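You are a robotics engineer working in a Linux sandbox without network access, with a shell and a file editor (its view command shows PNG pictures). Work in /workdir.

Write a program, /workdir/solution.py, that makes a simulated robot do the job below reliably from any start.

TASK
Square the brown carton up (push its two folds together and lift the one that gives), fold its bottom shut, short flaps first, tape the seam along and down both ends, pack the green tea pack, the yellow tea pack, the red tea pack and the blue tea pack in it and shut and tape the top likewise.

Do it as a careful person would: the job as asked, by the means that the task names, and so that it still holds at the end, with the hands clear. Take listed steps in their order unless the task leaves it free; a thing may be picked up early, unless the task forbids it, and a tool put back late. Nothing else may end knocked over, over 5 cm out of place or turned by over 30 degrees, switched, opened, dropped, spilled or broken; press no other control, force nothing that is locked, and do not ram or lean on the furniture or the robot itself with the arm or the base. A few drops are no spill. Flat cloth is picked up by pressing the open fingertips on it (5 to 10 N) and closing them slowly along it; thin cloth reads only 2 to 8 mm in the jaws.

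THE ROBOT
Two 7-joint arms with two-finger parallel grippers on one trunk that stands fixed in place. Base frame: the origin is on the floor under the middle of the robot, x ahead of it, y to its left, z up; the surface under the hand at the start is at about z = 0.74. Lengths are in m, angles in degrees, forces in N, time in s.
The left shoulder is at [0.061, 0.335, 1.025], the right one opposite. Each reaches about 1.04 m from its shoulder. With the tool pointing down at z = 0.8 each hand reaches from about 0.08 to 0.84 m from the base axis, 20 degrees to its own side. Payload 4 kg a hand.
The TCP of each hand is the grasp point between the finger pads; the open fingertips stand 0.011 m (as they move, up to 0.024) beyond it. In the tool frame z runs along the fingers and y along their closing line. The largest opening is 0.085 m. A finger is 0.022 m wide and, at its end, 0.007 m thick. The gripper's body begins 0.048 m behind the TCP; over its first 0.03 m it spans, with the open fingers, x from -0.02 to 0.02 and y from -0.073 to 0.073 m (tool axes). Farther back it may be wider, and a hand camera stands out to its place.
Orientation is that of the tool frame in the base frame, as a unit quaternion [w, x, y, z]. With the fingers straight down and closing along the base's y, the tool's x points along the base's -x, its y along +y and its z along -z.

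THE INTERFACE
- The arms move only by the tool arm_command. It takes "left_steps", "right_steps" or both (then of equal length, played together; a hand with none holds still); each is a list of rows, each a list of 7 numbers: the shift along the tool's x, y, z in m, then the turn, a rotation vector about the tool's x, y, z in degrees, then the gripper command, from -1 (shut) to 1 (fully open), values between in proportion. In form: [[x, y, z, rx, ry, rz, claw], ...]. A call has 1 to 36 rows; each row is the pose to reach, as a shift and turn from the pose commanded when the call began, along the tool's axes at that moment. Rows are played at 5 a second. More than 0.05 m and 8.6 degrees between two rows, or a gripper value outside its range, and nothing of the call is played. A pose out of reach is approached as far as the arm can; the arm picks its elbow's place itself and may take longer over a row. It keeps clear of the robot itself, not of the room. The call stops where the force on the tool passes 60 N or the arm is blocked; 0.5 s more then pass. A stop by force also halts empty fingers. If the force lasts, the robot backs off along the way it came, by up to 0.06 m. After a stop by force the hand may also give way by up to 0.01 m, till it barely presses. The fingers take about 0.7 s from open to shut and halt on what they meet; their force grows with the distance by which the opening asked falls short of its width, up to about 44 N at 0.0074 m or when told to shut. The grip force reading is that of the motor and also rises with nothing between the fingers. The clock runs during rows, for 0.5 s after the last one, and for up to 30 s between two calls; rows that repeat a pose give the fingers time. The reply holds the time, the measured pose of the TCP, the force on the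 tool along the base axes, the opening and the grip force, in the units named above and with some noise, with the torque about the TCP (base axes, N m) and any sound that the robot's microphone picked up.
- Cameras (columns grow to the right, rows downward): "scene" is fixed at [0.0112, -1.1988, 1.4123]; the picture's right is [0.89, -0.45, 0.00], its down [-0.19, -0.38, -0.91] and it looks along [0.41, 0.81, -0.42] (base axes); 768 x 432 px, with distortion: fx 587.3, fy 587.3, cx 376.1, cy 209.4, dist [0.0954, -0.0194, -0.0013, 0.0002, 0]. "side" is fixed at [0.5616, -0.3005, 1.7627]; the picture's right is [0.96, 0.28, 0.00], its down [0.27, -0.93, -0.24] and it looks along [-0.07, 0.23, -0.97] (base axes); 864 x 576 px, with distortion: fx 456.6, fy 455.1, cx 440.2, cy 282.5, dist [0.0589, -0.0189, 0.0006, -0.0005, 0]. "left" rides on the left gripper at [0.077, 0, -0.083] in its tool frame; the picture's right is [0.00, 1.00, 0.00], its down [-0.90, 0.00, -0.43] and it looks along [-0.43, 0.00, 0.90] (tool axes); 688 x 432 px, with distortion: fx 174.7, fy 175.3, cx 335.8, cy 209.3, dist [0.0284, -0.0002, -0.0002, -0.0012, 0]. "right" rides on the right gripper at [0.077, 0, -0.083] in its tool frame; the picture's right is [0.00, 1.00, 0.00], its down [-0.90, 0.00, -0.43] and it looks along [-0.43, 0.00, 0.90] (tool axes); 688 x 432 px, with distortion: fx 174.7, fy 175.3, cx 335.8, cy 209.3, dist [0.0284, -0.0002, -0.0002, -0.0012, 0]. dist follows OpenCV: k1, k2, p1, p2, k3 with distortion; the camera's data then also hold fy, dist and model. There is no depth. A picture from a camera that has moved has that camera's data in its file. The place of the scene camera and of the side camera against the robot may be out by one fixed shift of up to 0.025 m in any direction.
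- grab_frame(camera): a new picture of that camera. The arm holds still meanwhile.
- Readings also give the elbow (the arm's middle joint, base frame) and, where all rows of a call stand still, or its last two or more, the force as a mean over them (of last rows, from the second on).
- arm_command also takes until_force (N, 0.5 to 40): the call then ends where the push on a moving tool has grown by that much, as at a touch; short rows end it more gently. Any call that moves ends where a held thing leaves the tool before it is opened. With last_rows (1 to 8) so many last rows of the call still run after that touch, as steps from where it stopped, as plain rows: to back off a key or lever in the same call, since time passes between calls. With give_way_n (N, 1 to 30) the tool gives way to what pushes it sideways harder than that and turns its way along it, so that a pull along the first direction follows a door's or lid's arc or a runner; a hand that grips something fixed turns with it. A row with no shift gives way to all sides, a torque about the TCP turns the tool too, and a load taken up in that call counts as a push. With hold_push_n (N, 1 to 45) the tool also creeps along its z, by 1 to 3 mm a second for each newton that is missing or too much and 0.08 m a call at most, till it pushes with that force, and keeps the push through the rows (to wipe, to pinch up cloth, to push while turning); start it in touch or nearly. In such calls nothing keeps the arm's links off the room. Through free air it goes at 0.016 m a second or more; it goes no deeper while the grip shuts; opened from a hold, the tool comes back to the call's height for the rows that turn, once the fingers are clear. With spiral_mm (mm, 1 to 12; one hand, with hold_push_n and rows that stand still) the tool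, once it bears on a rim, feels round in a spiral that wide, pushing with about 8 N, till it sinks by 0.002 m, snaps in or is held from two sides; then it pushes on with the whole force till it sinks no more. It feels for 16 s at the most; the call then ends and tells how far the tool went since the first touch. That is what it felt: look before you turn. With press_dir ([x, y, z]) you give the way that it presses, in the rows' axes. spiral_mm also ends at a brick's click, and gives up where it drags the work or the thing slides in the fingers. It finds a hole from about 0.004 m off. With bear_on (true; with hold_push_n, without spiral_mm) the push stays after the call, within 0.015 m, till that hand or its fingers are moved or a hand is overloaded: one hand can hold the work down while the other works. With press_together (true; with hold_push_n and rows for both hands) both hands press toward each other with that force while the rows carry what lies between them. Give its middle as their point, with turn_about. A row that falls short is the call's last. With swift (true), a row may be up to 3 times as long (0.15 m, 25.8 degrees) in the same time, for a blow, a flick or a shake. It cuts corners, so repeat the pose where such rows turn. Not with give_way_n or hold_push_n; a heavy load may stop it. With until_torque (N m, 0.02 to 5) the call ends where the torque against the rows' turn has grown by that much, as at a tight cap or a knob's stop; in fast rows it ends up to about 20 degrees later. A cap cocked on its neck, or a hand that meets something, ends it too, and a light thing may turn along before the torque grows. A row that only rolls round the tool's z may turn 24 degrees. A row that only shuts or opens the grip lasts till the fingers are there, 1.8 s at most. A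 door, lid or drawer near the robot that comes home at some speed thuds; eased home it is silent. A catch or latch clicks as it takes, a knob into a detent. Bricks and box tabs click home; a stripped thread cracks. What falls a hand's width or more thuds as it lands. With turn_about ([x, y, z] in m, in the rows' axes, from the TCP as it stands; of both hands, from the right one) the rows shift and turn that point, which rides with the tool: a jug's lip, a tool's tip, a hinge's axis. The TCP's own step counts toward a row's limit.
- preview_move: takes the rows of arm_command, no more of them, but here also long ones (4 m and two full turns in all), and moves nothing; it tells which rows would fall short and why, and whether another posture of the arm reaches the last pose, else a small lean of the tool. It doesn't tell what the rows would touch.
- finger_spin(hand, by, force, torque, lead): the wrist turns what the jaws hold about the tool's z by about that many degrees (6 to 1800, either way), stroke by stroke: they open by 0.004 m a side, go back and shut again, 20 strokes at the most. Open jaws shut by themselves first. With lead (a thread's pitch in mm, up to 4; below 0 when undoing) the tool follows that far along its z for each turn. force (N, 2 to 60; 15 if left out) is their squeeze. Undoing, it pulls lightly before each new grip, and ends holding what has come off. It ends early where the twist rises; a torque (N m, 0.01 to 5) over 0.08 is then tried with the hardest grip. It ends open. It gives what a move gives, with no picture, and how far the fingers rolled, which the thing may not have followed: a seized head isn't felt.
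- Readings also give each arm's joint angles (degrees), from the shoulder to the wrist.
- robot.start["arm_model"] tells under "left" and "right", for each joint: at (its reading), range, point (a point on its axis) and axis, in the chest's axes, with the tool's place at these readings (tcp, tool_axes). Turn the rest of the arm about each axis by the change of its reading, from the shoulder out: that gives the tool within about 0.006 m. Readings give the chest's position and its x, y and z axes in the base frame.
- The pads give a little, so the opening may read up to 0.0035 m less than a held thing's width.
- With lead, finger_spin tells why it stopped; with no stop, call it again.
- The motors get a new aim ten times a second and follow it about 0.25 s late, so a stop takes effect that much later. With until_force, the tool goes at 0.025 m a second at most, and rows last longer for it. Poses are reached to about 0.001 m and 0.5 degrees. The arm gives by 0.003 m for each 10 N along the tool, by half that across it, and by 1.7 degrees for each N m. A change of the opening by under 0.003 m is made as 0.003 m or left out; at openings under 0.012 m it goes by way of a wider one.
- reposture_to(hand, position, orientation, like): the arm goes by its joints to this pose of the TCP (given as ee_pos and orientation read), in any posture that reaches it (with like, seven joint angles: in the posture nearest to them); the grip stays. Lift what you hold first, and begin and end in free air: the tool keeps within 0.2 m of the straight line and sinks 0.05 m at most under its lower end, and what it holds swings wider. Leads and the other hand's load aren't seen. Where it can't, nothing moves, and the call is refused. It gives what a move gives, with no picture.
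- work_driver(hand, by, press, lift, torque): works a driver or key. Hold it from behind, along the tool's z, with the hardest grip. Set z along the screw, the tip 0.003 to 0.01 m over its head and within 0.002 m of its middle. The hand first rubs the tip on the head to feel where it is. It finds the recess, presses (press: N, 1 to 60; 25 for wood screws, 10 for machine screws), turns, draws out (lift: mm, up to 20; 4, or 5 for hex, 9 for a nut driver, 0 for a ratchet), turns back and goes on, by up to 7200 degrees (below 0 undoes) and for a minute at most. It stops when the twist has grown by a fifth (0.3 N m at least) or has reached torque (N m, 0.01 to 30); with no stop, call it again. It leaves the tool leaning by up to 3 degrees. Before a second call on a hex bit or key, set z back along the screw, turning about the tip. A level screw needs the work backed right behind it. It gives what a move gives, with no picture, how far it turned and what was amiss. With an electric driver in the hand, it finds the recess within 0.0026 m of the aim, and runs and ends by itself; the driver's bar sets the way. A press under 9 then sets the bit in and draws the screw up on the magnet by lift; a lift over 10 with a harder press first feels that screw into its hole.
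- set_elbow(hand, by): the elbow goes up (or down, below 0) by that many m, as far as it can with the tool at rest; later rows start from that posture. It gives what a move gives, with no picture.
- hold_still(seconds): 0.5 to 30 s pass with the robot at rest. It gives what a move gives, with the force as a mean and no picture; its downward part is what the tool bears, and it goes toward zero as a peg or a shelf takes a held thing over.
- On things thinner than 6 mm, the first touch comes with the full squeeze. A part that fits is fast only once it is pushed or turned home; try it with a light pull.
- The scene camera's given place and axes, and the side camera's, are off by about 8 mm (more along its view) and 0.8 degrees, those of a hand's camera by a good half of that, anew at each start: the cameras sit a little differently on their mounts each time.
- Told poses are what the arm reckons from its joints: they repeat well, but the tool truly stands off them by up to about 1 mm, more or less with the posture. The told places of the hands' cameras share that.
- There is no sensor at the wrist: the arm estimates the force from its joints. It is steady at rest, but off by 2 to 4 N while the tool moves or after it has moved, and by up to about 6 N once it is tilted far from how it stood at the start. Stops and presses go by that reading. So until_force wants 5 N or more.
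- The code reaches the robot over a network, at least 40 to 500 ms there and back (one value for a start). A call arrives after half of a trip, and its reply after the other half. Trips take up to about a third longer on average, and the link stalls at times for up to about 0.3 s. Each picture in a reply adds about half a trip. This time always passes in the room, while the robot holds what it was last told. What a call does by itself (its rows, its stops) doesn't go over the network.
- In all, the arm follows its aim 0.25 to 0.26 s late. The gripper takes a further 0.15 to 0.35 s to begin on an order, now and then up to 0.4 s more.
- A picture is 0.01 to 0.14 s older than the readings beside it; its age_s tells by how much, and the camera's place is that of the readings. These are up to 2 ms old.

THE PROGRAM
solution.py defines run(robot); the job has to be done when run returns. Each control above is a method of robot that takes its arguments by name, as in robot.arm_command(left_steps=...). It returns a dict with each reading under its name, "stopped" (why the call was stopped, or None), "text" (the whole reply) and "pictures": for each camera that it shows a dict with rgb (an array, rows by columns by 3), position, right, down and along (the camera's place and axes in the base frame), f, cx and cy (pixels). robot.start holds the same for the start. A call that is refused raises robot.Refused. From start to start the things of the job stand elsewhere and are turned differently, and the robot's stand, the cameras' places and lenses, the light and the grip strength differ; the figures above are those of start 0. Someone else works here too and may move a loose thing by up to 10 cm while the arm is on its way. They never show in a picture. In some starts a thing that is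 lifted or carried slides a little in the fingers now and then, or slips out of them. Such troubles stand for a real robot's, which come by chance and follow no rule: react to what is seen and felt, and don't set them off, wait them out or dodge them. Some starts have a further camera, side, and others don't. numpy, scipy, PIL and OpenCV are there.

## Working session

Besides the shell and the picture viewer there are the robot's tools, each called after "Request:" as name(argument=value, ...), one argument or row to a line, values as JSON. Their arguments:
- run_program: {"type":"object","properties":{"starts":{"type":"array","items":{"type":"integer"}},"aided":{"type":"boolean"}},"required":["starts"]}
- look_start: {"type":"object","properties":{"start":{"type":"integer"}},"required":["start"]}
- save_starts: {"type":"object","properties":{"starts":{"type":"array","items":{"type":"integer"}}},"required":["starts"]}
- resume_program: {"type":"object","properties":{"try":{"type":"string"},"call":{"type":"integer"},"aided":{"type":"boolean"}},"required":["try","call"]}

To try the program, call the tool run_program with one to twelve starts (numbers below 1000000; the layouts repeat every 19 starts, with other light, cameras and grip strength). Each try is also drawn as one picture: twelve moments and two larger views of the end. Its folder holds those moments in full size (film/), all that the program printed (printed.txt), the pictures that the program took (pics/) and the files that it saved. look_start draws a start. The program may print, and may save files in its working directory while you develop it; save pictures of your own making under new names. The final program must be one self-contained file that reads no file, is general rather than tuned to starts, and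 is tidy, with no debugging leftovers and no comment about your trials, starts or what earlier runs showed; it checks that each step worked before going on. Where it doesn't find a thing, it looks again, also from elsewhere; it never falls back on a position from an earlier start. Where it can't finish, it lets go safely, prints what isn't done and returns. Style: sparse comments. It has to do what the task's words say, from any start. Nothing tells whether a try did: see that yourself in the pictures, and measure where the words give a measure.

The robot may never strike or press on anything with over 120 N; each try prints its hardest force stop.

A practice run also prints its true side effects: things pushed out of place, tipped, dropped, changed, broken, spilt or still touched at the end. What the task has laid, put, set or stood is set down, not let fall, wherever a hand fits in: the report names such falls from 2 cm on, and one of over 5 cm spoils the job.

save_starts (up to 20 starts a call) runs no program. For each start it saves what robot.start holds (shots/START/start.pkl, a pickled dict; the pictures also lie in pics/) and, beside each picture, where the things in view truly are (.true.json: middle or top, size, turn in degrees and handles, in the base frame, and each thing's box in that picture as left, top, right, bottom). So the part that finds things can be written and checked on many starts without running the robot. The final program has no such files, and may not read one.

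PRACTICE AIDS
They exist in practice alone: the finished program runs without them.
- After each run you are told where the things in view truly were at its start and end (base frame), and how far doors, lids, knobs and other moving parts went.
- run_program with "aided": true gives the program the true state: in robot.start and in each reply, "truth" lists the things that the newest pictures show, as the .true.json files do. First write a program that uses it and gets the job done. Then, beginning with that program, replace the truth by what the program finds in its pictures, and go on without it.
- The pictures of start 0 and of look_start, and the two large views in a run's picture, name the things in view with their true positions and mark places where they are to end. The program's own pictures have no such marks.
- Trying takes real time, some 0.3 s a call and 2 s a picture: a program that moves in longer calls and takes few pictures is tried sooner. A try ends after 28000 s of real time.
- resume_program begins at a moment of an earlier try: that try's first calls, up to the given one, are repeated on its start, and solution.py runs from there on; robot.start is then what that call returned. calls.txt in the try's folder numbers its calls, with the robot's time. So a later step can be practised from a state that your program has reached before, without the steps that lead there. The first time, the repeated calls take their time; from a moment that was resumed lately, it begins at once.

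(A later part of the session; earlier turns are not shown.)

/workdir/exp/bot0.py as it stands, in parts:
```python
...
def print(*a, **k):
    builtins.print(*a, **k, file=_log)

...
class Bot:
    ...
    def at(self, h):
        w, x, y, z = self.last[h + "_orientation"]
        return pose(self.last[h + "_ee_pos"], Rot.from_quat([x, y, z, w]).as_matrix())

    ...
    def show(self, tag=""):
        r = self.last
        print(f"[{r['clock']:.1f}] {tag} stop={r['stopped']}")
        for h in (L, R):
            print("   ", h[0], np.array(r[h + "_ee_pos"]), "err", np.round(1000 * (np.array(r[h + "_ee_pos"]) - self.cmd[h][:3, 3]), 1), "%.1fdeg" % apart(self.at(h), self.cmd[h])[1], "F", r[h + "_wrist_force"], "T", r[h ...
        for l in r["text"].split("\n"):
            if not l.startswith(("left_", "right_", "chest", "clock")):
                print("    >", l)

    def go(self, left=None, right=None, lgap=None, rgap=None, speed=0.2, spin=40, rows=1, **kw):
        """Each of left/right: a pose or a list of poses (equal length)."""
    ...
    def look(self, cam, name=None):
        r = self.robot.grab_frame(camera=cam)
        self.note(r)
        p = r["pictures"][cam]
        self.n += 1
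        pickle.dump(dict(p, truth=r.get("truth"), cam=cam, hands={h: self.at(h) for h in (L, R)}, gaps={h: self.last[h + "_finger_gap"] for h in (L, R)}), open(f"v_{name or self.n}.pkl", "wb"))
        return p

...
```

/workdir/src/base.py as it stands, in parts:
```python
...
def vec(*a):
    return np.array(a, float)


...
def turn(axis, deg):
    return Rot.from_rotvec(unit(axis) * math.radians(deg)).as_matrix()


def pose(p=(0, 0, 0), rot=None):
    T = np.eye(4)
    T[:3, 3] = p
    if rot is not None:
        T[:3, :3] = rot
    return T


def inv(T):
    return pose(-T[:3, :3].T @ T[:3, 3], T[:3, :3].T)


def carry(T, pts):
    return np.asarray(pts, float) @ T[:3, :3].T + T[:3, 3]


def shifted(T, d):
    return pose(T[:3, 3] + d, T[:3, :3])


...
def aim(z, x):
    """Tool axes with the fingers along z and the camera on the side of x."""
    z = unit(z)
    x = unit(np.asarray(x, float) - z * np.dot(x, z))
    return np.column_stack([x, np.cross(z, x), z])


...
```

Request:
run_program(
  starts=[12],
  aided=true,
)

```text
start 12: the program ran to its end; ended at 44 s after 20 calls; force stops 0; side effects: none; picture: runs/003_start12/film.png
truly, at the start (base frame, m): brown carton middle [0.451, -0.168, 0.742], turned -110.0 degrees; tea pack middle [0.404, 0.161, 0.78], turned -157.0 degrees; brown carton inside top [0.409, -0.153, 0.813], turned -110.0 degrees; tea pack middle [0.3, 0.085, 0.78], turned -140.0 degrees; tea pack middle [0.564, 0.032, 0.78], turned 99.0 degrees; tea pack middle [0.621, 0.153, 0.78], turned -5.0 degrees; brown carton front top flap middle [0.532, -0.197, 0.742], turned to 0.0 degrees (shut 90.0, open 0.0); brown carton left top flap middle [0.539, -0.168, 0.748], turned to 0.0 degrees (shut 90.0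, open 0.0); brown carton back top flap middle [0.485, -0.329, 0.751], turned to 0.0 degrees (shut 90.0, open 0.0); brown carton left wall middle [0.461, -0.14, 0.748], turned to 2.0 degrees (shut 90.0, open 0.0); brown carton back wall middle [0.404, -0.3, 0.751], turned to 178.0 degrees (shut 90.0, open 0.0); brown carton left bottom flap middle [0.384, -0.112, 0.748], turned to 0.0 degrees (shut 90.0, open 0.0); brown carton front bottom flap middle [0.37, -0.139, 0.742], turned to 0.0 degrees (shut 90.0, open 0.0); brown carton back bottom flap middle [0.322, -0.27, 0.751], turned to 0.0 degrees (shut 90.0, open 0.0); carton leaflet middle [0.824, -0.135, 0.873], turned -80.0 degrees; red tape gun middle [0.618, -0.518, 0.769], turned 7.0 degrees
truly, at the end (base frame, m): brown carton middle [0.451, -0.168, 0.742], turned -110.0 degrees; tea pack middle [0.404, 0.161, 0.78], turned -157.0 degrees; brown carton inside top [0.409, -0.153, 0.813], turned -110.0 degrees; tea pack middle [0.3, 0.085, 0.78], turned -140.0 degrees; tea pack middle [0.564, 0.032, 0.78], turned 99.0 degrees; tea pack middle [0.621, 0.153, 0.78], turned -5.0 degrees; red tape gun middle [0.618, -0.518, 0.769], turned 7.0 degrees; brown carton right top flap middle [0.471, -0.356, 0.744], turned to -0.0 degrees (shut 90.0, open 0.0); brown carton back top flap middle [0.485, -0.329, 0.751], turned to 0.0 degrees (shut 90.0, open 0.0); brown carton left bottom flap middle [0.384, -0.112, 0.748], turned to 0.0 degrees (shut 90.0, open 0.0); brown carton left wall middle [0.461, -0.14, 0.748], turned to 2.0 degrees (shut 90.0, open 0.0); brown carton back wall middle [0.404, -0.3, 0.751], turned to 178.0 degrees (shut 90.0, open 0.0); brown carton left top flap middle [0.539, -0.168, 0.748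], turned to 0.0 degrees (shut 90.0, open 0.0); brown carton front top flap middle [0.532, -0.197, 0.742], turned to 0.0 degrees (shut 90.0, open 0.0); brown carton front bottom flap middle [0.37, -0.139, 0.742], turned to 0.0 degrees (shut 90.0, open 0.0); carton leaflet middle [0.824, -0.135, 0.873], turned -80.0 degrees
truly, parts that move: brown carton front top flap turns from 90 (shut) to 0 (open) degrees: 0 at the start, 0 to 0 on the way, 0 at the end; brown carton left top flap turns from 90 (shut) to 0 (open) degrees: 0 at the start, 0 to 0 on the way, 0 at the end; brown carton back top flap turns from 90 (shut) to 0 (open) degrees: 0 at the start, 0 to 0 on the way, 0 at the end; brown carton left wall turns from 90 (shut) to 0 (open) degrees: 2 at the start, 2 to 2 on the way, 2 at the end; brown carton back wall turns from 90 (shut) to 0 (open) degrees: 178 at the start, 178 to 178 on the way, 178 at the end; brown carton left bottom flap turns from 90 (shut) to 0 (open) degrees: 0 at the start, 0 to 0 on the way, 0 at the end; brown carton front bottom flap turns from 90 (shut) to 0 (open) degrees: 0 at the start, 0 to 0 on the way, 0 at the end; brown carton back bottom flap turns from 90 (shut) to 0 (open) degrees: 0 at the start, 0 to 0 on the way, 0 at the end
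```

```bash
cd /workdir; grep -v "^    l" runs/003_start12/log.txt | grep -v allow| cut -c1-200; cat > mont.py <<'E'
import sys,pickle,glob,os
from PIL import Image, ImageDraw
# usage: mont.py out cols scale [crop=l,t,r,b] files...
out,cols,scale=sys.argv[1],int(sys.argv[2]),float(sys.argv[3])
crop=None; ims=[]
for f in sys.argv[4:]:
    if f.startswith('crop='):
        crop=tuple(map(int,f[5:].split(','))) if f[5:] else None; continue
    im=Image.fromarray(pickle.load(open(f,'rb'))['rgb']) if f.endswith('.pkl') else Image.open(f).convert('RGB')
    if crop: im=im.crop(crop)
    im=im.resize((int(im.width*scale),int(im.height*scale)),Image.LANCZOS)
    ImageDraw.Draw(im).text((3,3),os.path.basename(f),fill=(255,255,0))
    ims.append(im)
w=max(i.width for i in ims);h=max(i.height for i in ims)
M=Image.new('RGB',(w*min(cols,len(ims)),h*((len(ims)+cols-1)//cols)))
for i,im in enumerate(ims): M.paste(im,(i%cols*w,i//cols*h))
M.save(out)
E
python3 mont.py tmp/a.png 3 1.2 crop=120,0,560,330 runs/003_start12/v_top*.pkl runs/003_start12/v_side*.pkl
```

```text
[5.5]  stop=None
    r [ 0.5501 -0.5209  0.9997] err [ 0.1 -0.9 -0.3] 0.2deg F [0.1, -0.2, -1.8] T [-0.16, -0.13, 0.03] gap 0.0851 0.0 q [-32.  33. -18.  72.  10.  77.  14.]
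[7.1]  stop=None
    r [ 0.5867 -0.5204  0.8725] err [ 0.5 -0.4  0.5] 0.1deg F [-1.5, 1.2, -1.0] T [-0.02, -0.27, 0.0] gap 0.0851 0.1 q [-51.  38. -38. 104.  33.  23.  -4.]
[9.3]  stop=None
    r [ 0.6962 -0.5013  0.8279] err [ 0.  -1.3  0.9] 0.1deg F [-1.1, 0.7, -1.1] T [-0.17, -0.12, -0.09] gap 0.0851 0.0 q [-36.  50. -31.  86.  34.  27.  -8.]
[11.4]  stop=None
    r [ 0.627  -0.5401  0.8367] err [ 0.8 -0.1 -0.3] 0.1deg F [-0.8, 0.3, -0.1] T [-0.08, -0.1, -0.23] gap 0.0851 0.0 q [-47.  45. -34.  97.  34.  23.  -3.]
[12.9]  stop=None
    r [ 0.5066 -0.5451  0.8377] err [ 0.4 -0.1  0.7] 0.2deg F [0.5, -0.6, -1.2] T [-0.01, -0.13, 0.13] gap 0.0851 0.1 q [-60.  37. -36. 117.  34.  12.   1.]
[19.1]  stop=None
    r [ 0.7305 -0.4968  0.8343] err [0.8 0.1 0.3] 0.1deg F [-1.5, -0.1, -2.1] T [0.03, -0.22, 0.15] gap 0.0851 0.1 q [-13.  65. -33.  51.  61.  77.  74.]
[25.6] (cut) stop=None
    r [ 0.6585 -0.5201  0.9978] err [-73.1   0.4 155.5] 58.8deg F [0.3, 0.5, -0.9] T [-0.1, -0.04, 0.21] gap 0.0851 0.0 q [-22.  65. -16.   8.   7. 117. -12.]
    > right hand out of reach, approached as far as the arm can: row 23 (row 23: joint 6 at its end (1 is at the shoulder); short by 0.008 m and 6.0 degrees)
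[25.6]  stop=None
    r [ 0.6585 -0.5201  0.9978] err [0. 0. 0.] 0.0deg F [0.3, 0.5, -0.9] T [-0.1, -0.04, 0.21] gap 0.0851 0.0 q [-22.  65. -16.   8.   7. 117. -12.]
    > right hand out of reach, approached as far as the arm can: row 23 (row 23: joint 6 at its end (1 is at the shoulder); short by 0.008 m and 6.0 degrees)
[30.6]  stop=None
    r [ 0.5997 -0.4912  0.8442] err [-0.3 -0.8 -0.6] 0.4deg F [0.4, -0.1, -0.3] T [0.06, -0.08, -0.03] gap 0.0851 0.0 q [-11.  49. -22.  85.  58.  66.  52.]
[37.7]  stop=None
    r [ 0.6002 -0.5596  0.8482] err [ 0.2 -0.9 -0.8] 0.5deg F [2.0, 1.5, -0.8] T [-0.35, 0.32, 0.3] gap 0.0851 0.0 q [-42.  67. -17.  42. -14.  93. -55.]
[42.6] (cut) stop=None
    r [ 0.6504 -0.5138  0.9984] err [-68.4 -13.8 149.8] 25.2deg F [0.7, -0.9, -0.2] T [0.13, -0.11, 0.17] gap 0.0851 0.0 q [-17.  62. -14.  14.  15. 115.  16.]
    > right hand out of reach, approached as far as the arm can: row 18 (row 18: joint 6 at its end (1 is at the shoulder); short by 0.009 m and 3.0 degrees)
[42.6]  stop=None
    r [ 0.6504 -0.5138  0.9984] err [0. 0. 0.] 0.0deg F [0.7, -0.9, -0.2] T [0.13, -0.11, 0.17] gap 0.0851 0.0 q [-17.  62. -14.  14.  15. 115.  16.]
    > right hand out of reach, approached as far as the arm can: row 18 (row 18: joint 6 at its end (1 is at the shoulder); short by 0.009 m and 3.0 degrees)
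```

View /workdir/tmp/a.png

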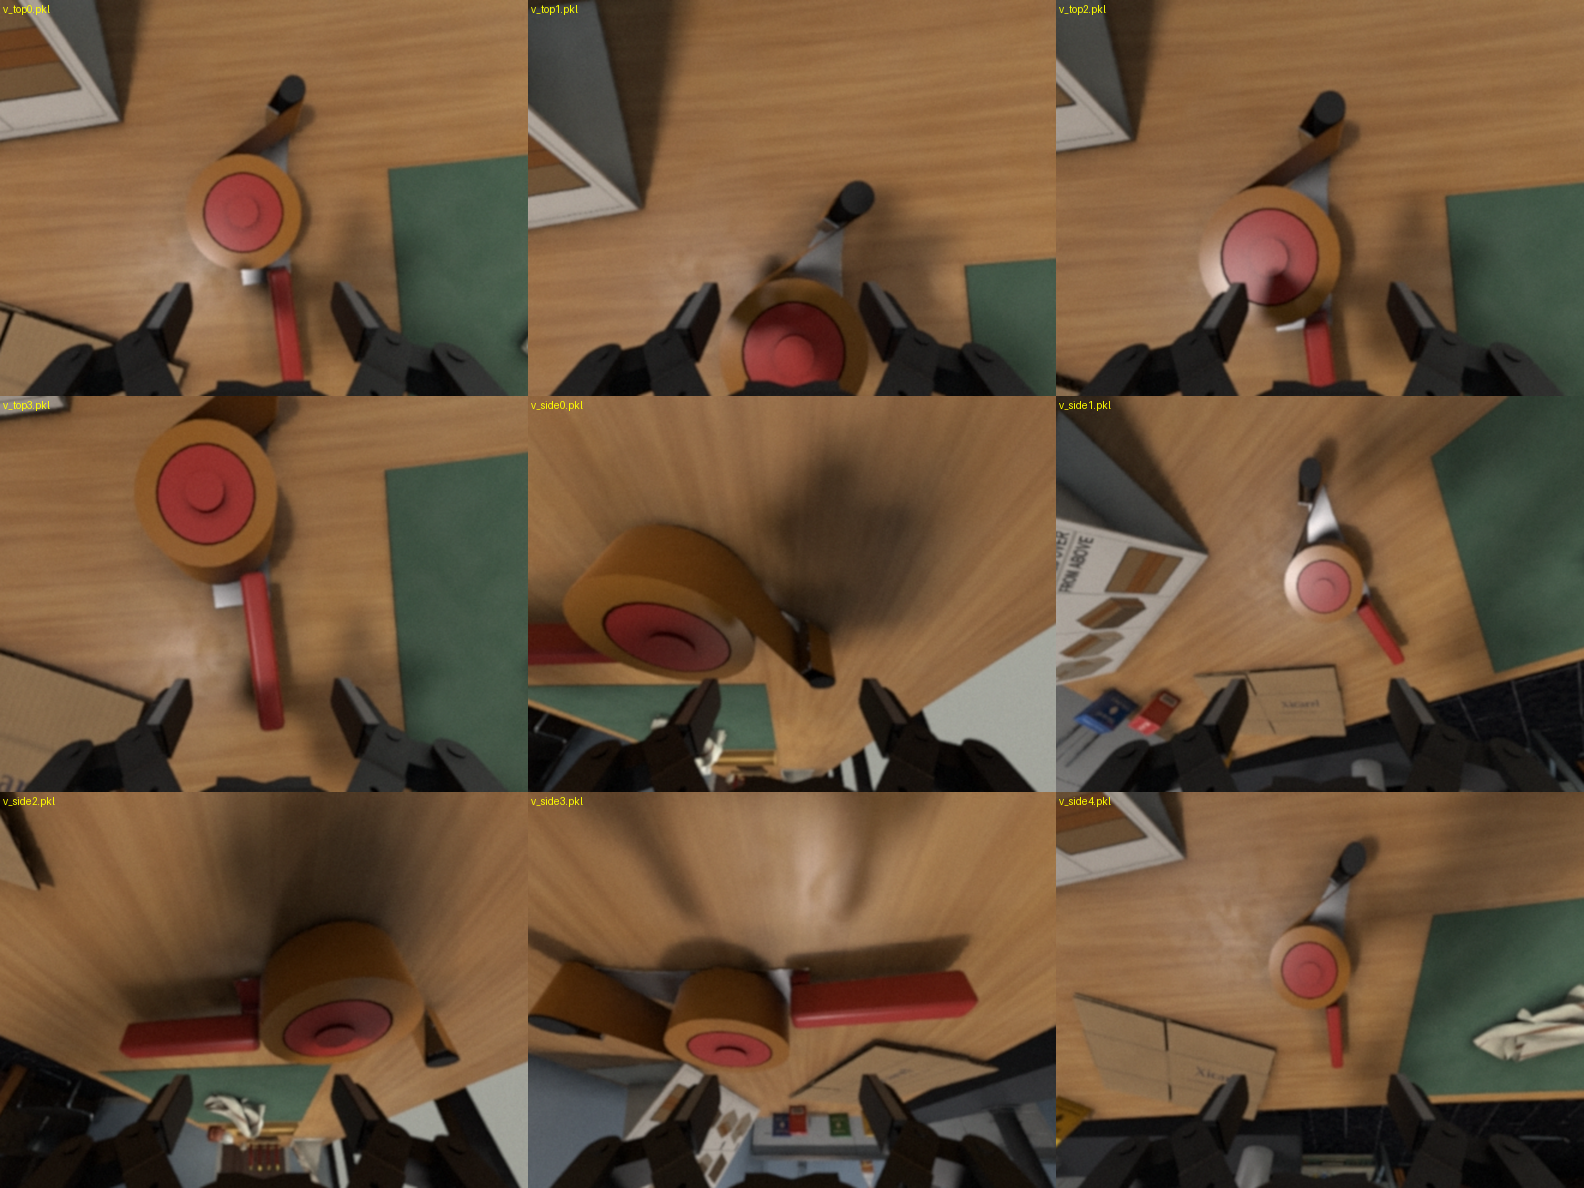

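```bash
cd /workdir; python3 - <<'E'
from PIL import Image
import pickle
def P(f): return Image.fromarray(pickle.load(open(f,'rb'))['rgb'])
r='runs/003_start12/'
L=[(P(r+'v_top1.pkl'),(330,135,430,235)),(P(r+'v_top2.pkl'),(290,60,390,160)),(P(r+'v_side0.pkl'),(300,160,400,260)),(P(r+'v_side3.pkl'),(100,110,220,230)),
(Image.open('shots/3/pics/000_scene.png'),(470,280,590,400)),(Image.open('shots/16/pics/000_side.png'),(720,135,820,235)),(Image.open('shots/2/pics/000_side.png'),(60,320,160,420)),(Image.open('shots/6/pics/000_scene.png'),(648,300,768,420)),
(Image.open('shots/8/pics/000_side.png'),(105,120,205,220)),(Image.open('shots/10/pics/000_side.png'),(120,290,220,390)),(Image.open('shots/7/pics/000_scene.png'),(450,160,550,260)),(Image.open('shots/5/pics/000_scene.png'),(390,140,490,240))]
M=Image.new('RGB',(1600,1200))
for i,(im,c) in enumerate(L):
    M.paste(im.convert('RGB').crop(c).resize((400,400),Image.BICUBIC).point(lambda v:255*(v/255)**0.65),(i%4*400,i//4*400))
M.save('tmp/a.png')
E
```

```text
(no output)
```

View /workdir/tmp/a.png

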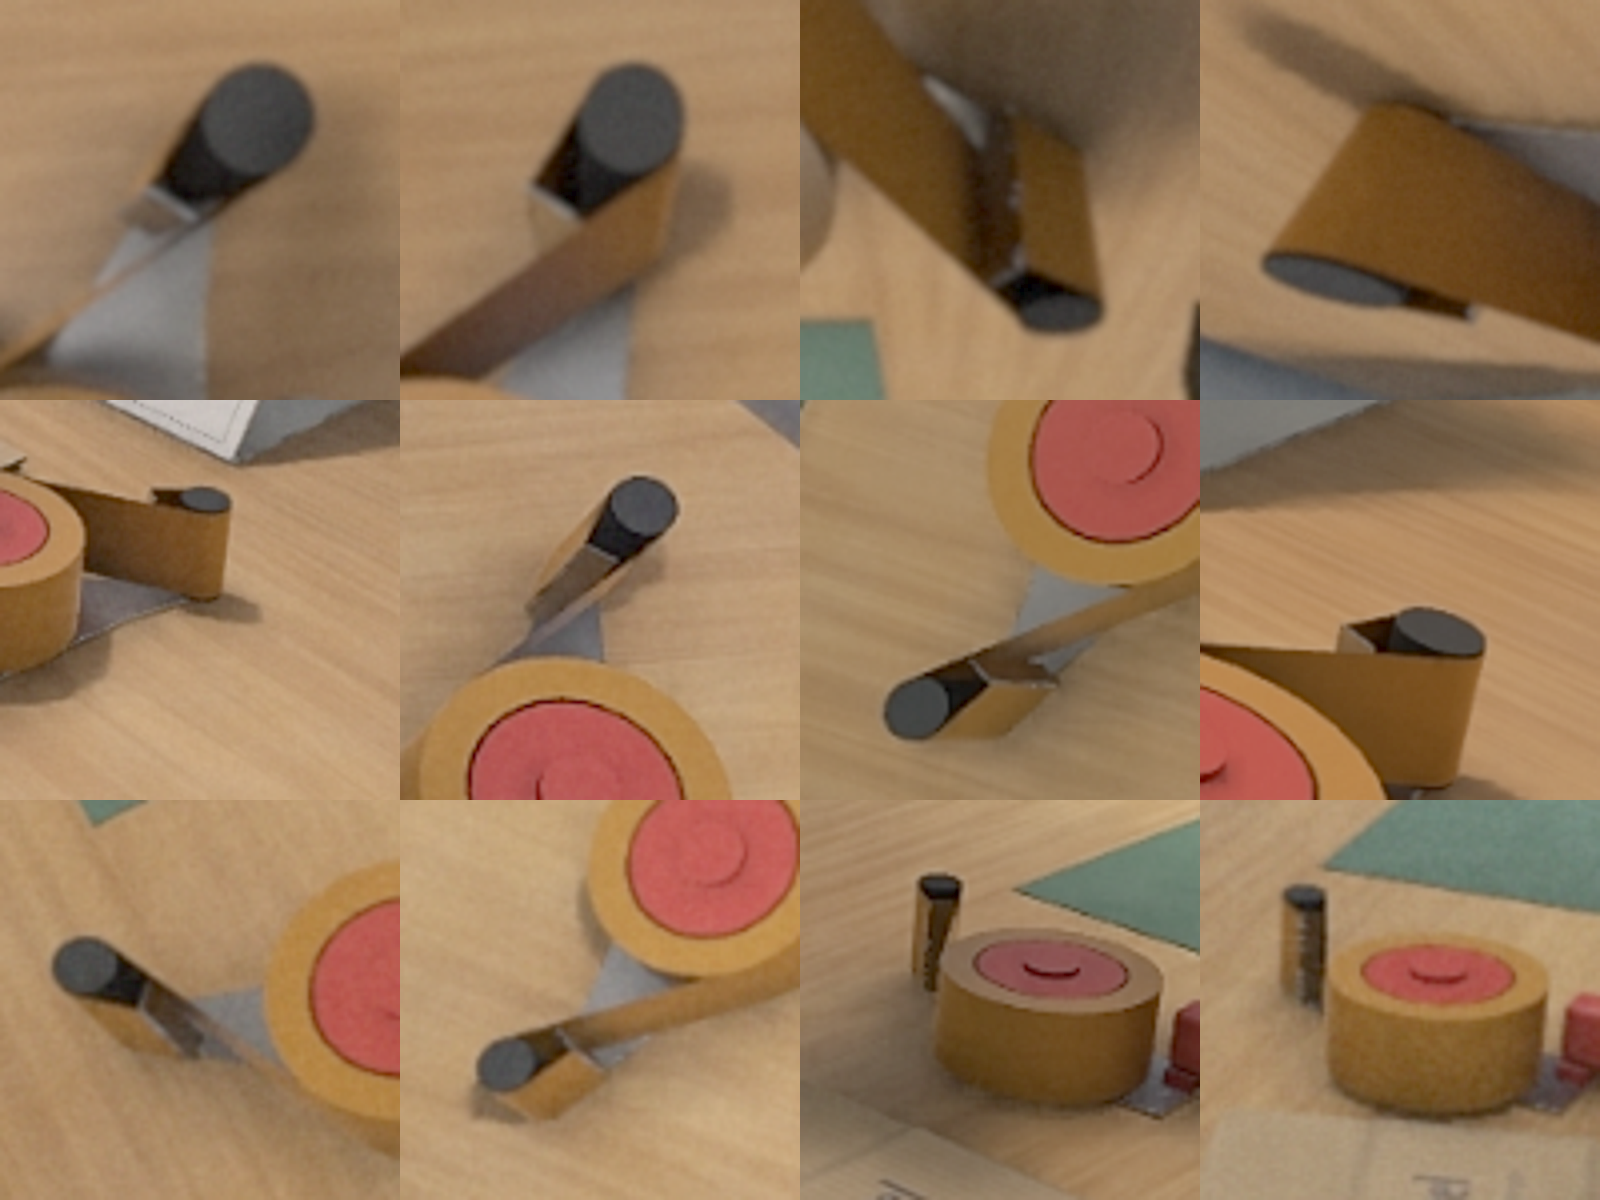

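```bash
cd /workdir; cat > src/cam.py <<'E'


class View:
    """One picture with its camera."""

    def __init__(self, pic):
        self.rgb = np.asarray(pic["rgb"], np.uint8)
        axes = np.column_stack([pic["right"], pic["down"], pic["along"]])
        self.T = pose(pic["position"], Rot.from_matrix(axes).as_matrix())
        self.f = vec(pic["f"], pic.get("fy", pic["f"]))
        self.c = vec(pic["cx"], pic["cy"])
        self.dist = np.array(pic.get("dist", np.zeros(5)), float)

    def pixels(self, pts):
        q = (np.asarray(pts, float) - self.T[:3, 3]) @ self.T[:3, :3]
        depth = np.maximum(q[..., 2], 1e-4)
        x, y = q[..., 0] / depth, q[..., 1] / depth
        k1, k2, p1, p2, k3 = self.dist
        rr = np.minimum(x * x + y * y, 1.3 * np.sum((self.c / self.f) ** 2))
        grow = 1 + rr * (k1 + rr * (k2 + rr * k3))
        u = x * grow + 2 * p1 * x * y + p2 * (rr + 2 * x * x)
        v = y * grow + p1 * (rr + 2 * y * y) + 2 * p2 * x * y
        out = np.stack([u, v], -1) * self.f + self.c
        out[(q[..., 2] < 0.005) | (x * x + y * y > rr)] = -1000
        return out

    def rays(self, px):
        K = np.array([[self.f[0], 0, self.c[0]], [0, self.f[1], self.c[1]], [0, 0, 1]])
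        xy = cv2.undistortPoints(np.asarray(px, float).reshape(-1, 1, 2), K, self.dist)[:, 0]
        return np.column_stack([xy, np.ones(len(xy))]) @ self.T[:3, :3].T

    def on_level(self, px, z):
        rays = self.rays(px)
        return self.T[:3, 3] + rays * ((z - self.T[2, 3]) / rays[:, 2:])

    def sample(self, pts, image=None):
        px = self.pixels(pts).astype(np.float32)
        return cv2.remap(self.rgb if image is None else image, px[..., 0], px[..., 1], cv2.INTER_LINEAR)
E
cat > lib.py <<'E'
import glob, os, pickle, json
for _f in ['base','kin','cam']:
    exec(open(f'/workdir/src/{_f}.py').read())
np.set_printoptions(precision=4, suppress=True, linewidth=170)
from PIL import Image, ImageDraw
def load(f): return pickle.load(open(f,'rb'))
def plane(v,F,x0,x1,y0,y1,res):
    xs=np.arange(x0,x1,res); ys=np.arange(y1,y0,-res)
    g=np.stack([*np.meshgrid(xs,ys),np.zeros((len(ys),len(xs)))],-1)
    return v.sample(carry(F,g))
def grid(im,x0,x1,y0,y1,res,step=0.01):
    im=im.copy()
    for x in np.arange(np.ceil(x0/step),x1/step):
        for y in np.arange(np.ceil(y0/step),y1/step):
            big=(x%5==0 and y%5==0)
            cv2.circle(im,(int(round((x*step-x0)/res)),int(round((y1-y*step)/res))),2 if big else 1,(0,255,255) if big else (255,255,255),-1)
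            if big: cv2.putText(im,f'{x*step*1000:.0f},{y*step*1000:.0f}',(int((x*step-x0)/res)+3,int((y1-y*step)/res)-3),0,0.35,(0,255,255))
    return im
def save(im,f='/workdir/tmp/a.png'): Image.fromarray(np.clip(im,0,255).astype(np.uint8)).save(f)
E
cat > tmp/t.py <<'E'
from lib import *
r='runs/003_start12/'
out=[]
for n,z in [('top0',0.794),('top1',0.795),('top2',0.794),('top3',0.784)]:
    v=View(load(r+f'v_{n}.pkl'))
    F=pose((0.618,-0.518,z),turn(Z,7))
    a=(-0.17,0.17,-0.08,0.08,0.0004)
    out.append(grid((255*(plane(v,F,*a)/255)**0.7).astype(np.uint8),*a))
save(np.vstack([np.hstack(out[:2]),np.hstack(out[2:])]))
E
PYTHONPATH=. python3 tmp/t.py
cat >> exp/bot0.py <<'E'

def state(b, tag="", cams=("side",)):
    b.truth = {}
    for c in cams:
        b.look(c, f"{b.n:03d}{c}")
    s = []
    for k, t in b.truth.items():
        if "now" in t:
            s.append("".join(w[0] for w in k.split()[2:]) + "=%.0f" % t["now"])
        elif k == "brown carton":
            s.append(f"@{t['centre']} yaw {t['yaw']} tilt {t['tilt']}")
        elif not any(w in k for w in ("tea pack", "inside", "leaflet")):
            s.append("\n        " + str(t))
    print("  STATE", tag, b.n - 1, " ".join(sorted(s, reverse=True)))

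def carton_frame(b):
    t = b.truth["brown carton"]
    return pose((t["centre"][0], t["centre"][1], 0.74), turn(Z, t["yaw"]))

def sind(a): return math.sin(math.radians(a))
def cosd(a): return math.cos(math.radians(a))

def tool_at(point, rot, local):
    return pose(np.array(point) - rot @ np.array(local), rot)
E
cat > exp/e3.py <<'E'

def run(robot):
    b = Bot(robot)
    C = carton_frame(b)
    def lp(x, z, tilt):
        return C @ tool_at((x, 0, z), turn(Y, -tilt) @ aim(-Z, -X), (-0.011, 0, 0.013))
    def rp(x, z, tilt):
        return C @ tool_at((x, 0, z), turn(Y, tilt) @ aim(-Z, X), (-0.011, 0, 0.013))
    b.go(left=pose((0.45, 0.1, 1.0), aim(-Z, Y)), right=pose((0.45, -0.35, 1.0), aim(-Z, Y)))
    b.go(right=pose((0.5, -0.4, 1.0), aim(-Z, X)))
    b.go(left=lp(-0.112, 0.2, 0), right=rp(0.255, 0.2, 0), lgap=0.075, rgap=0.075); b.show()
    b.go(left=lp(-0.112, 0.015, 0), right=rp(0.255, 0.015, 0)); b.show()
    b.go(left=lp(-0.112, -0.01, 0), until_force=6, speed=0.01)
    b.go(left=shifted(b.cmd[L], 0.003 * Z)); b.show()
    b.go(right=rp(0.255, -0.01, 0), until_force=6, speed=0.01)
    b.go(right=shifted(b.cmd[R], 0.003 * Z)); b.show()
    b.go(left=shifted(b.cmd[L], 0.010 * C[:3, 0]), speed=0.02); b.show()
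    state(b, "before", ("side", L, R))
    b.go(right=shifted(b.cmd[R], -0.025 * C[:3, 0]), until_force=7, speed=0.01)
    print(inv(C) @ b.at(L), inv(C) @ b.at(R))
    state(b, "touch")
    T0 = b.cmd[R]
    def arc(a):
        return shifted(T0, C[:3, :3] @ vec(0.14 * (cosd(a) - cosd(2)) - 0.001, 0, 0.14 * (sind(a) - sind(2)) - min(a, 30) / 30 * 0.008))
    for a0, a1 in ((2, 10), (10, 30), (30, 50)):
        b.go(right=[arc(a) for a in np.linspace(a0, a1, 9)[1:]], speed=0.05); b.show()
        print([t["now"] for t in b.last["truth"] if "wall" in t["name"]])
        state(b, a1)
    b.go(left=lp(-0.102, 0.016, 30), right=arc(50) , speed=0.05); b.show()
    for a0, a1 in ((50, 70), (70, 90)):
        b.go(right=[rp(0.1 + 0.14 * cosd(a) + 0.003, 0.14 * sind(a) - 0.008, 0) for a in np.linspace(a0, a1, 9)[1:]], speed=0.05); b.show()
        state(b, a1, ("side", "scene"))
    b.go(right=shifted(b.cmd[R], 0.03 * C[:3, 0]), speed=0.05); b.show(); state(b)
    b.go(right=shifted(b.cmd[R], 0.05 * C[:3, 0]), speed=0.05); b.show(); state(b)
    robot.hold_still(seconds=5); state(b, "", ("side", "scene"))
E
sed -i 's/if not l.startswith(("left_", "right_", "chest", "clock")):/if not l.startswith(("left_", "right_", "chest", "clock")) and "allow a turn" not in l:/' exp/bot0.py
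cat src/base.py exp/bot0.py exp/e3.py > solution.py
```

```text
Traceback (most recent call last):
  File "/workdir/tmp/t.py", line 1, in <module>
    from lib import *
  File "/workdir/lib.py", line 3, in <module>
    exec(open(f'/workdir/src/{_f}.py').read())
    ~~~~^^^^^^^^^^^^^^^^^^^^^^^^^^^^^^^^^^^^^^
  File "<string>", line 4, in <module>
ModuleNotFoundError: No module named 'cv2'
```

View /workdir/tmp/a.png

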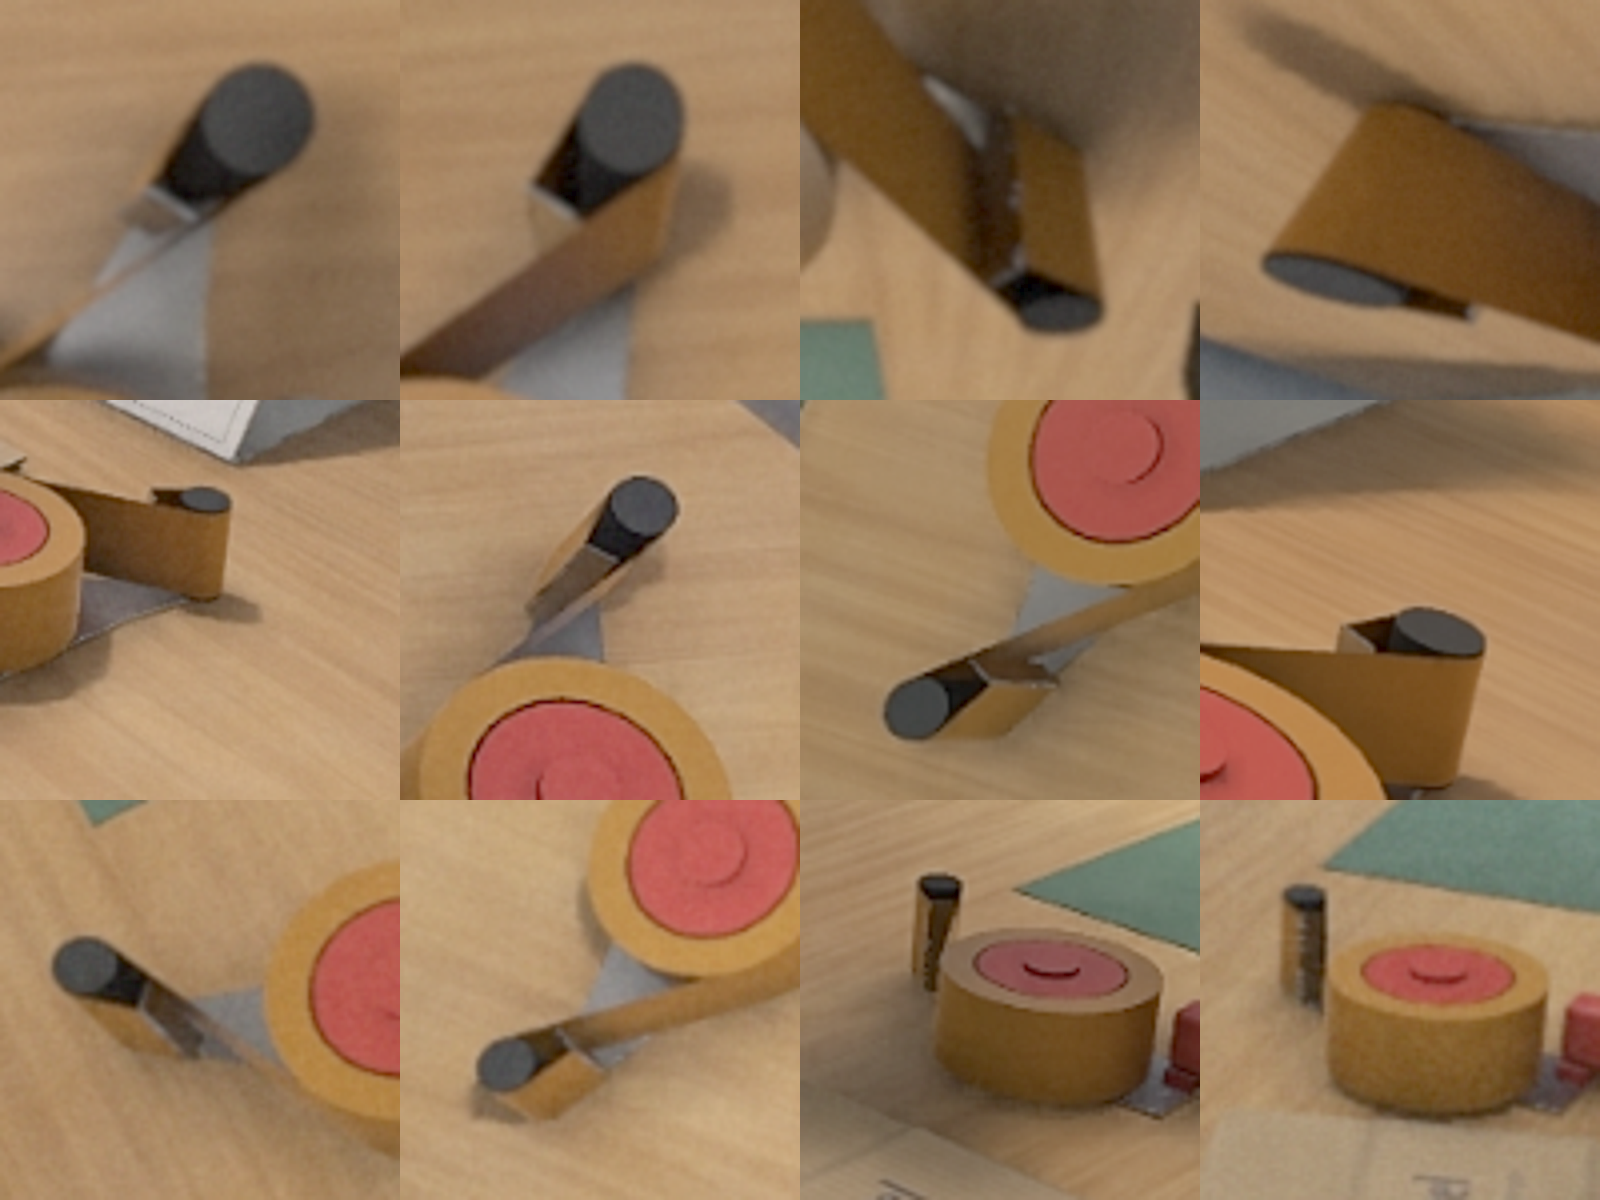

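Request:
run_program(
  starts=[0],
  aided=true,
)

```text
start 0: the program ran to its end; ended at 61 s after 36 calls; force stops 0; side effects: none; picture: runs/004_start0/film.png
truly, at the start (base frame, m): brown carton middle [0.527, -0.166, 0.742], turned -83.0 degrees; tea pack middle [0.366, -0.013, 0.78], turned 149.0 degrees; brown carton inside top [0.483, -0.171, 0.813], turned -83.0 degrees; tea pack middle [0.356, 0.114, 0.78], turned -166.0 degrees; tea pack middle [0.501, 0.018, 0.78], turned -63.0 degrees; tea pack middle [0.626, 0.01, 0.78], turned -125.0 degrees; brown carton left bottom flap middle [0.442, -0.145, 0.748], turned to 0.0 degrees (shut 90.0, open 0.0); brown carton front bottom flap middle [0.441, -0.176, 0.742], turned to 0.0 degrees (shut 90.0, open 0.0); brown carton back bottom flap middle [0.458, -0.315, 0.751], turned to 0.0 degrees (shut 90.0, open 0.0); brown carton left wall middle [0.524, -0.136, 0.748], turned to 2.0 degrees (shut 90.0, open 0.0); brown carton right bottom flap middle [0.465, -0.344, 0.744], turned to -0.0 degrees (shut 90.0, open 0.0); brown carton back wall middle [0.544, -0.305, 0.751], turned to 178.0 degrees (shut 90.0, open 0.0); brown carton right wall middle [0.547, -0.335, 0.744], turned to 2.0 degrees (shut 90.0, open 0.0); brown carton left top flap middle [0.605, -0.126, 0.748], turned to 0.0 degrees (shut 90.0, open 0.0); brown carton front top flap middle [0.613, -0.155, 0.742], turned to 0.0 degrees (shut 90.0, open 0.0); brown carton back top flap middle [0.629, -0.294, 0.751], turned to 0.0 degrees (shut 90.0, open 0.0)
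truly, at the end (base frame, m): brown carton middle [0.521, -0.154, 0.742], turned -82.0 degrees; tea pack middle [0.366, -0.013, 0.78], turned 149.0 degrees; brown carton inside top [0.477, -0.16, 0.813], turned -82.0 degrees; tea pack middle [0.356, 0.114, 0.78], turned -166.0 degrees; tea pack middle [0.487, 0.022, 0.788], turned -82.0 degrees; tea pack middle [0.626, 0.01, 0.78], turned -125.0 degrees; brown carton left wall middle [0.516, -0.124, 0.748], turned to 2.0 degrees (shut 90.0, open 0.0); brown carton left top flap middle [0.598, -0.112, 0.748], turned to 0.0 degrees (shut 90.0, open 0.0); brown carton left bottom flap middle [0.435, -0.136, 0.748], turned to 0.0 degrees (shut 90.0, open 0.0); brown carton right wall middle [0.546, -0.322, 0.744], turned to 2.0 degrees (shut 90.0, open 0.0); brown carton back wall middle [0.541, -0.292, 0.751], turned to 178.0 degrees (shut 90.0, open 0.0); brown carton front top flap middle [0.606, -0.141, 0.742], turned to 0.0 degrees (shut 90.0, open 0.0); brown carton front bottom flap middle [0.435, -0.166, 0.742], turned to 0.0 degrees (shut 90.0, open 0.0); brown carton right bottom flap middle [0.464, -0.334, 0.744], turned to -0.0 degrees (shut 90.0, open 0.0); brown carton right top flap middle [0.627, -0.31, 0.744], turned to -0.0 degrees (shut 90.0, open 0.0); brown carton back bottom flap middle [0.456, -0.305, 0.751], turned to 0.0 degrees (shut 90.0, open 0.0)
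truly, parts that move: brown carton left bottom flap turns from 90 (shut) to 0 (open) degrees: 0 at the start, 0 to 0 on the way, 0 at the end; brown carton front bottom flap turns from 90 (shut) to 0 (open) degrees: 0 at the start, 0 to 0 on the way, 0 at the end; brown carton back bottom flap turns from 90 (shut) to 0 (open) degrees: 0 at the start, 0 to 0 on the way, 0 at the end; brown carton left wall turns from 90 (shut) to 0 (open) degrees: 2 at the start, 2 to 2 on the way, 2 at the end; brown carton right bottom flap turns from 90 (shut) to 0 (open) degrees: -0 at the start, -0 to -0 on the way, -0 at the end; brown carton back wall turns from 90 (shut) to 0 (open) degrees: 178 at the start, 178 to 178 on the way, 178 at the end; brown carton right wall turns from 90 (shut) to 0 (open) degrees: 2 at the start, 2 to 2 on the way, 2 at the end; brown carton left top flap turns from 90 (shut) to 0 (open) degrees: 0 at the start, 0 to 0 on the way, 0 at the end
```

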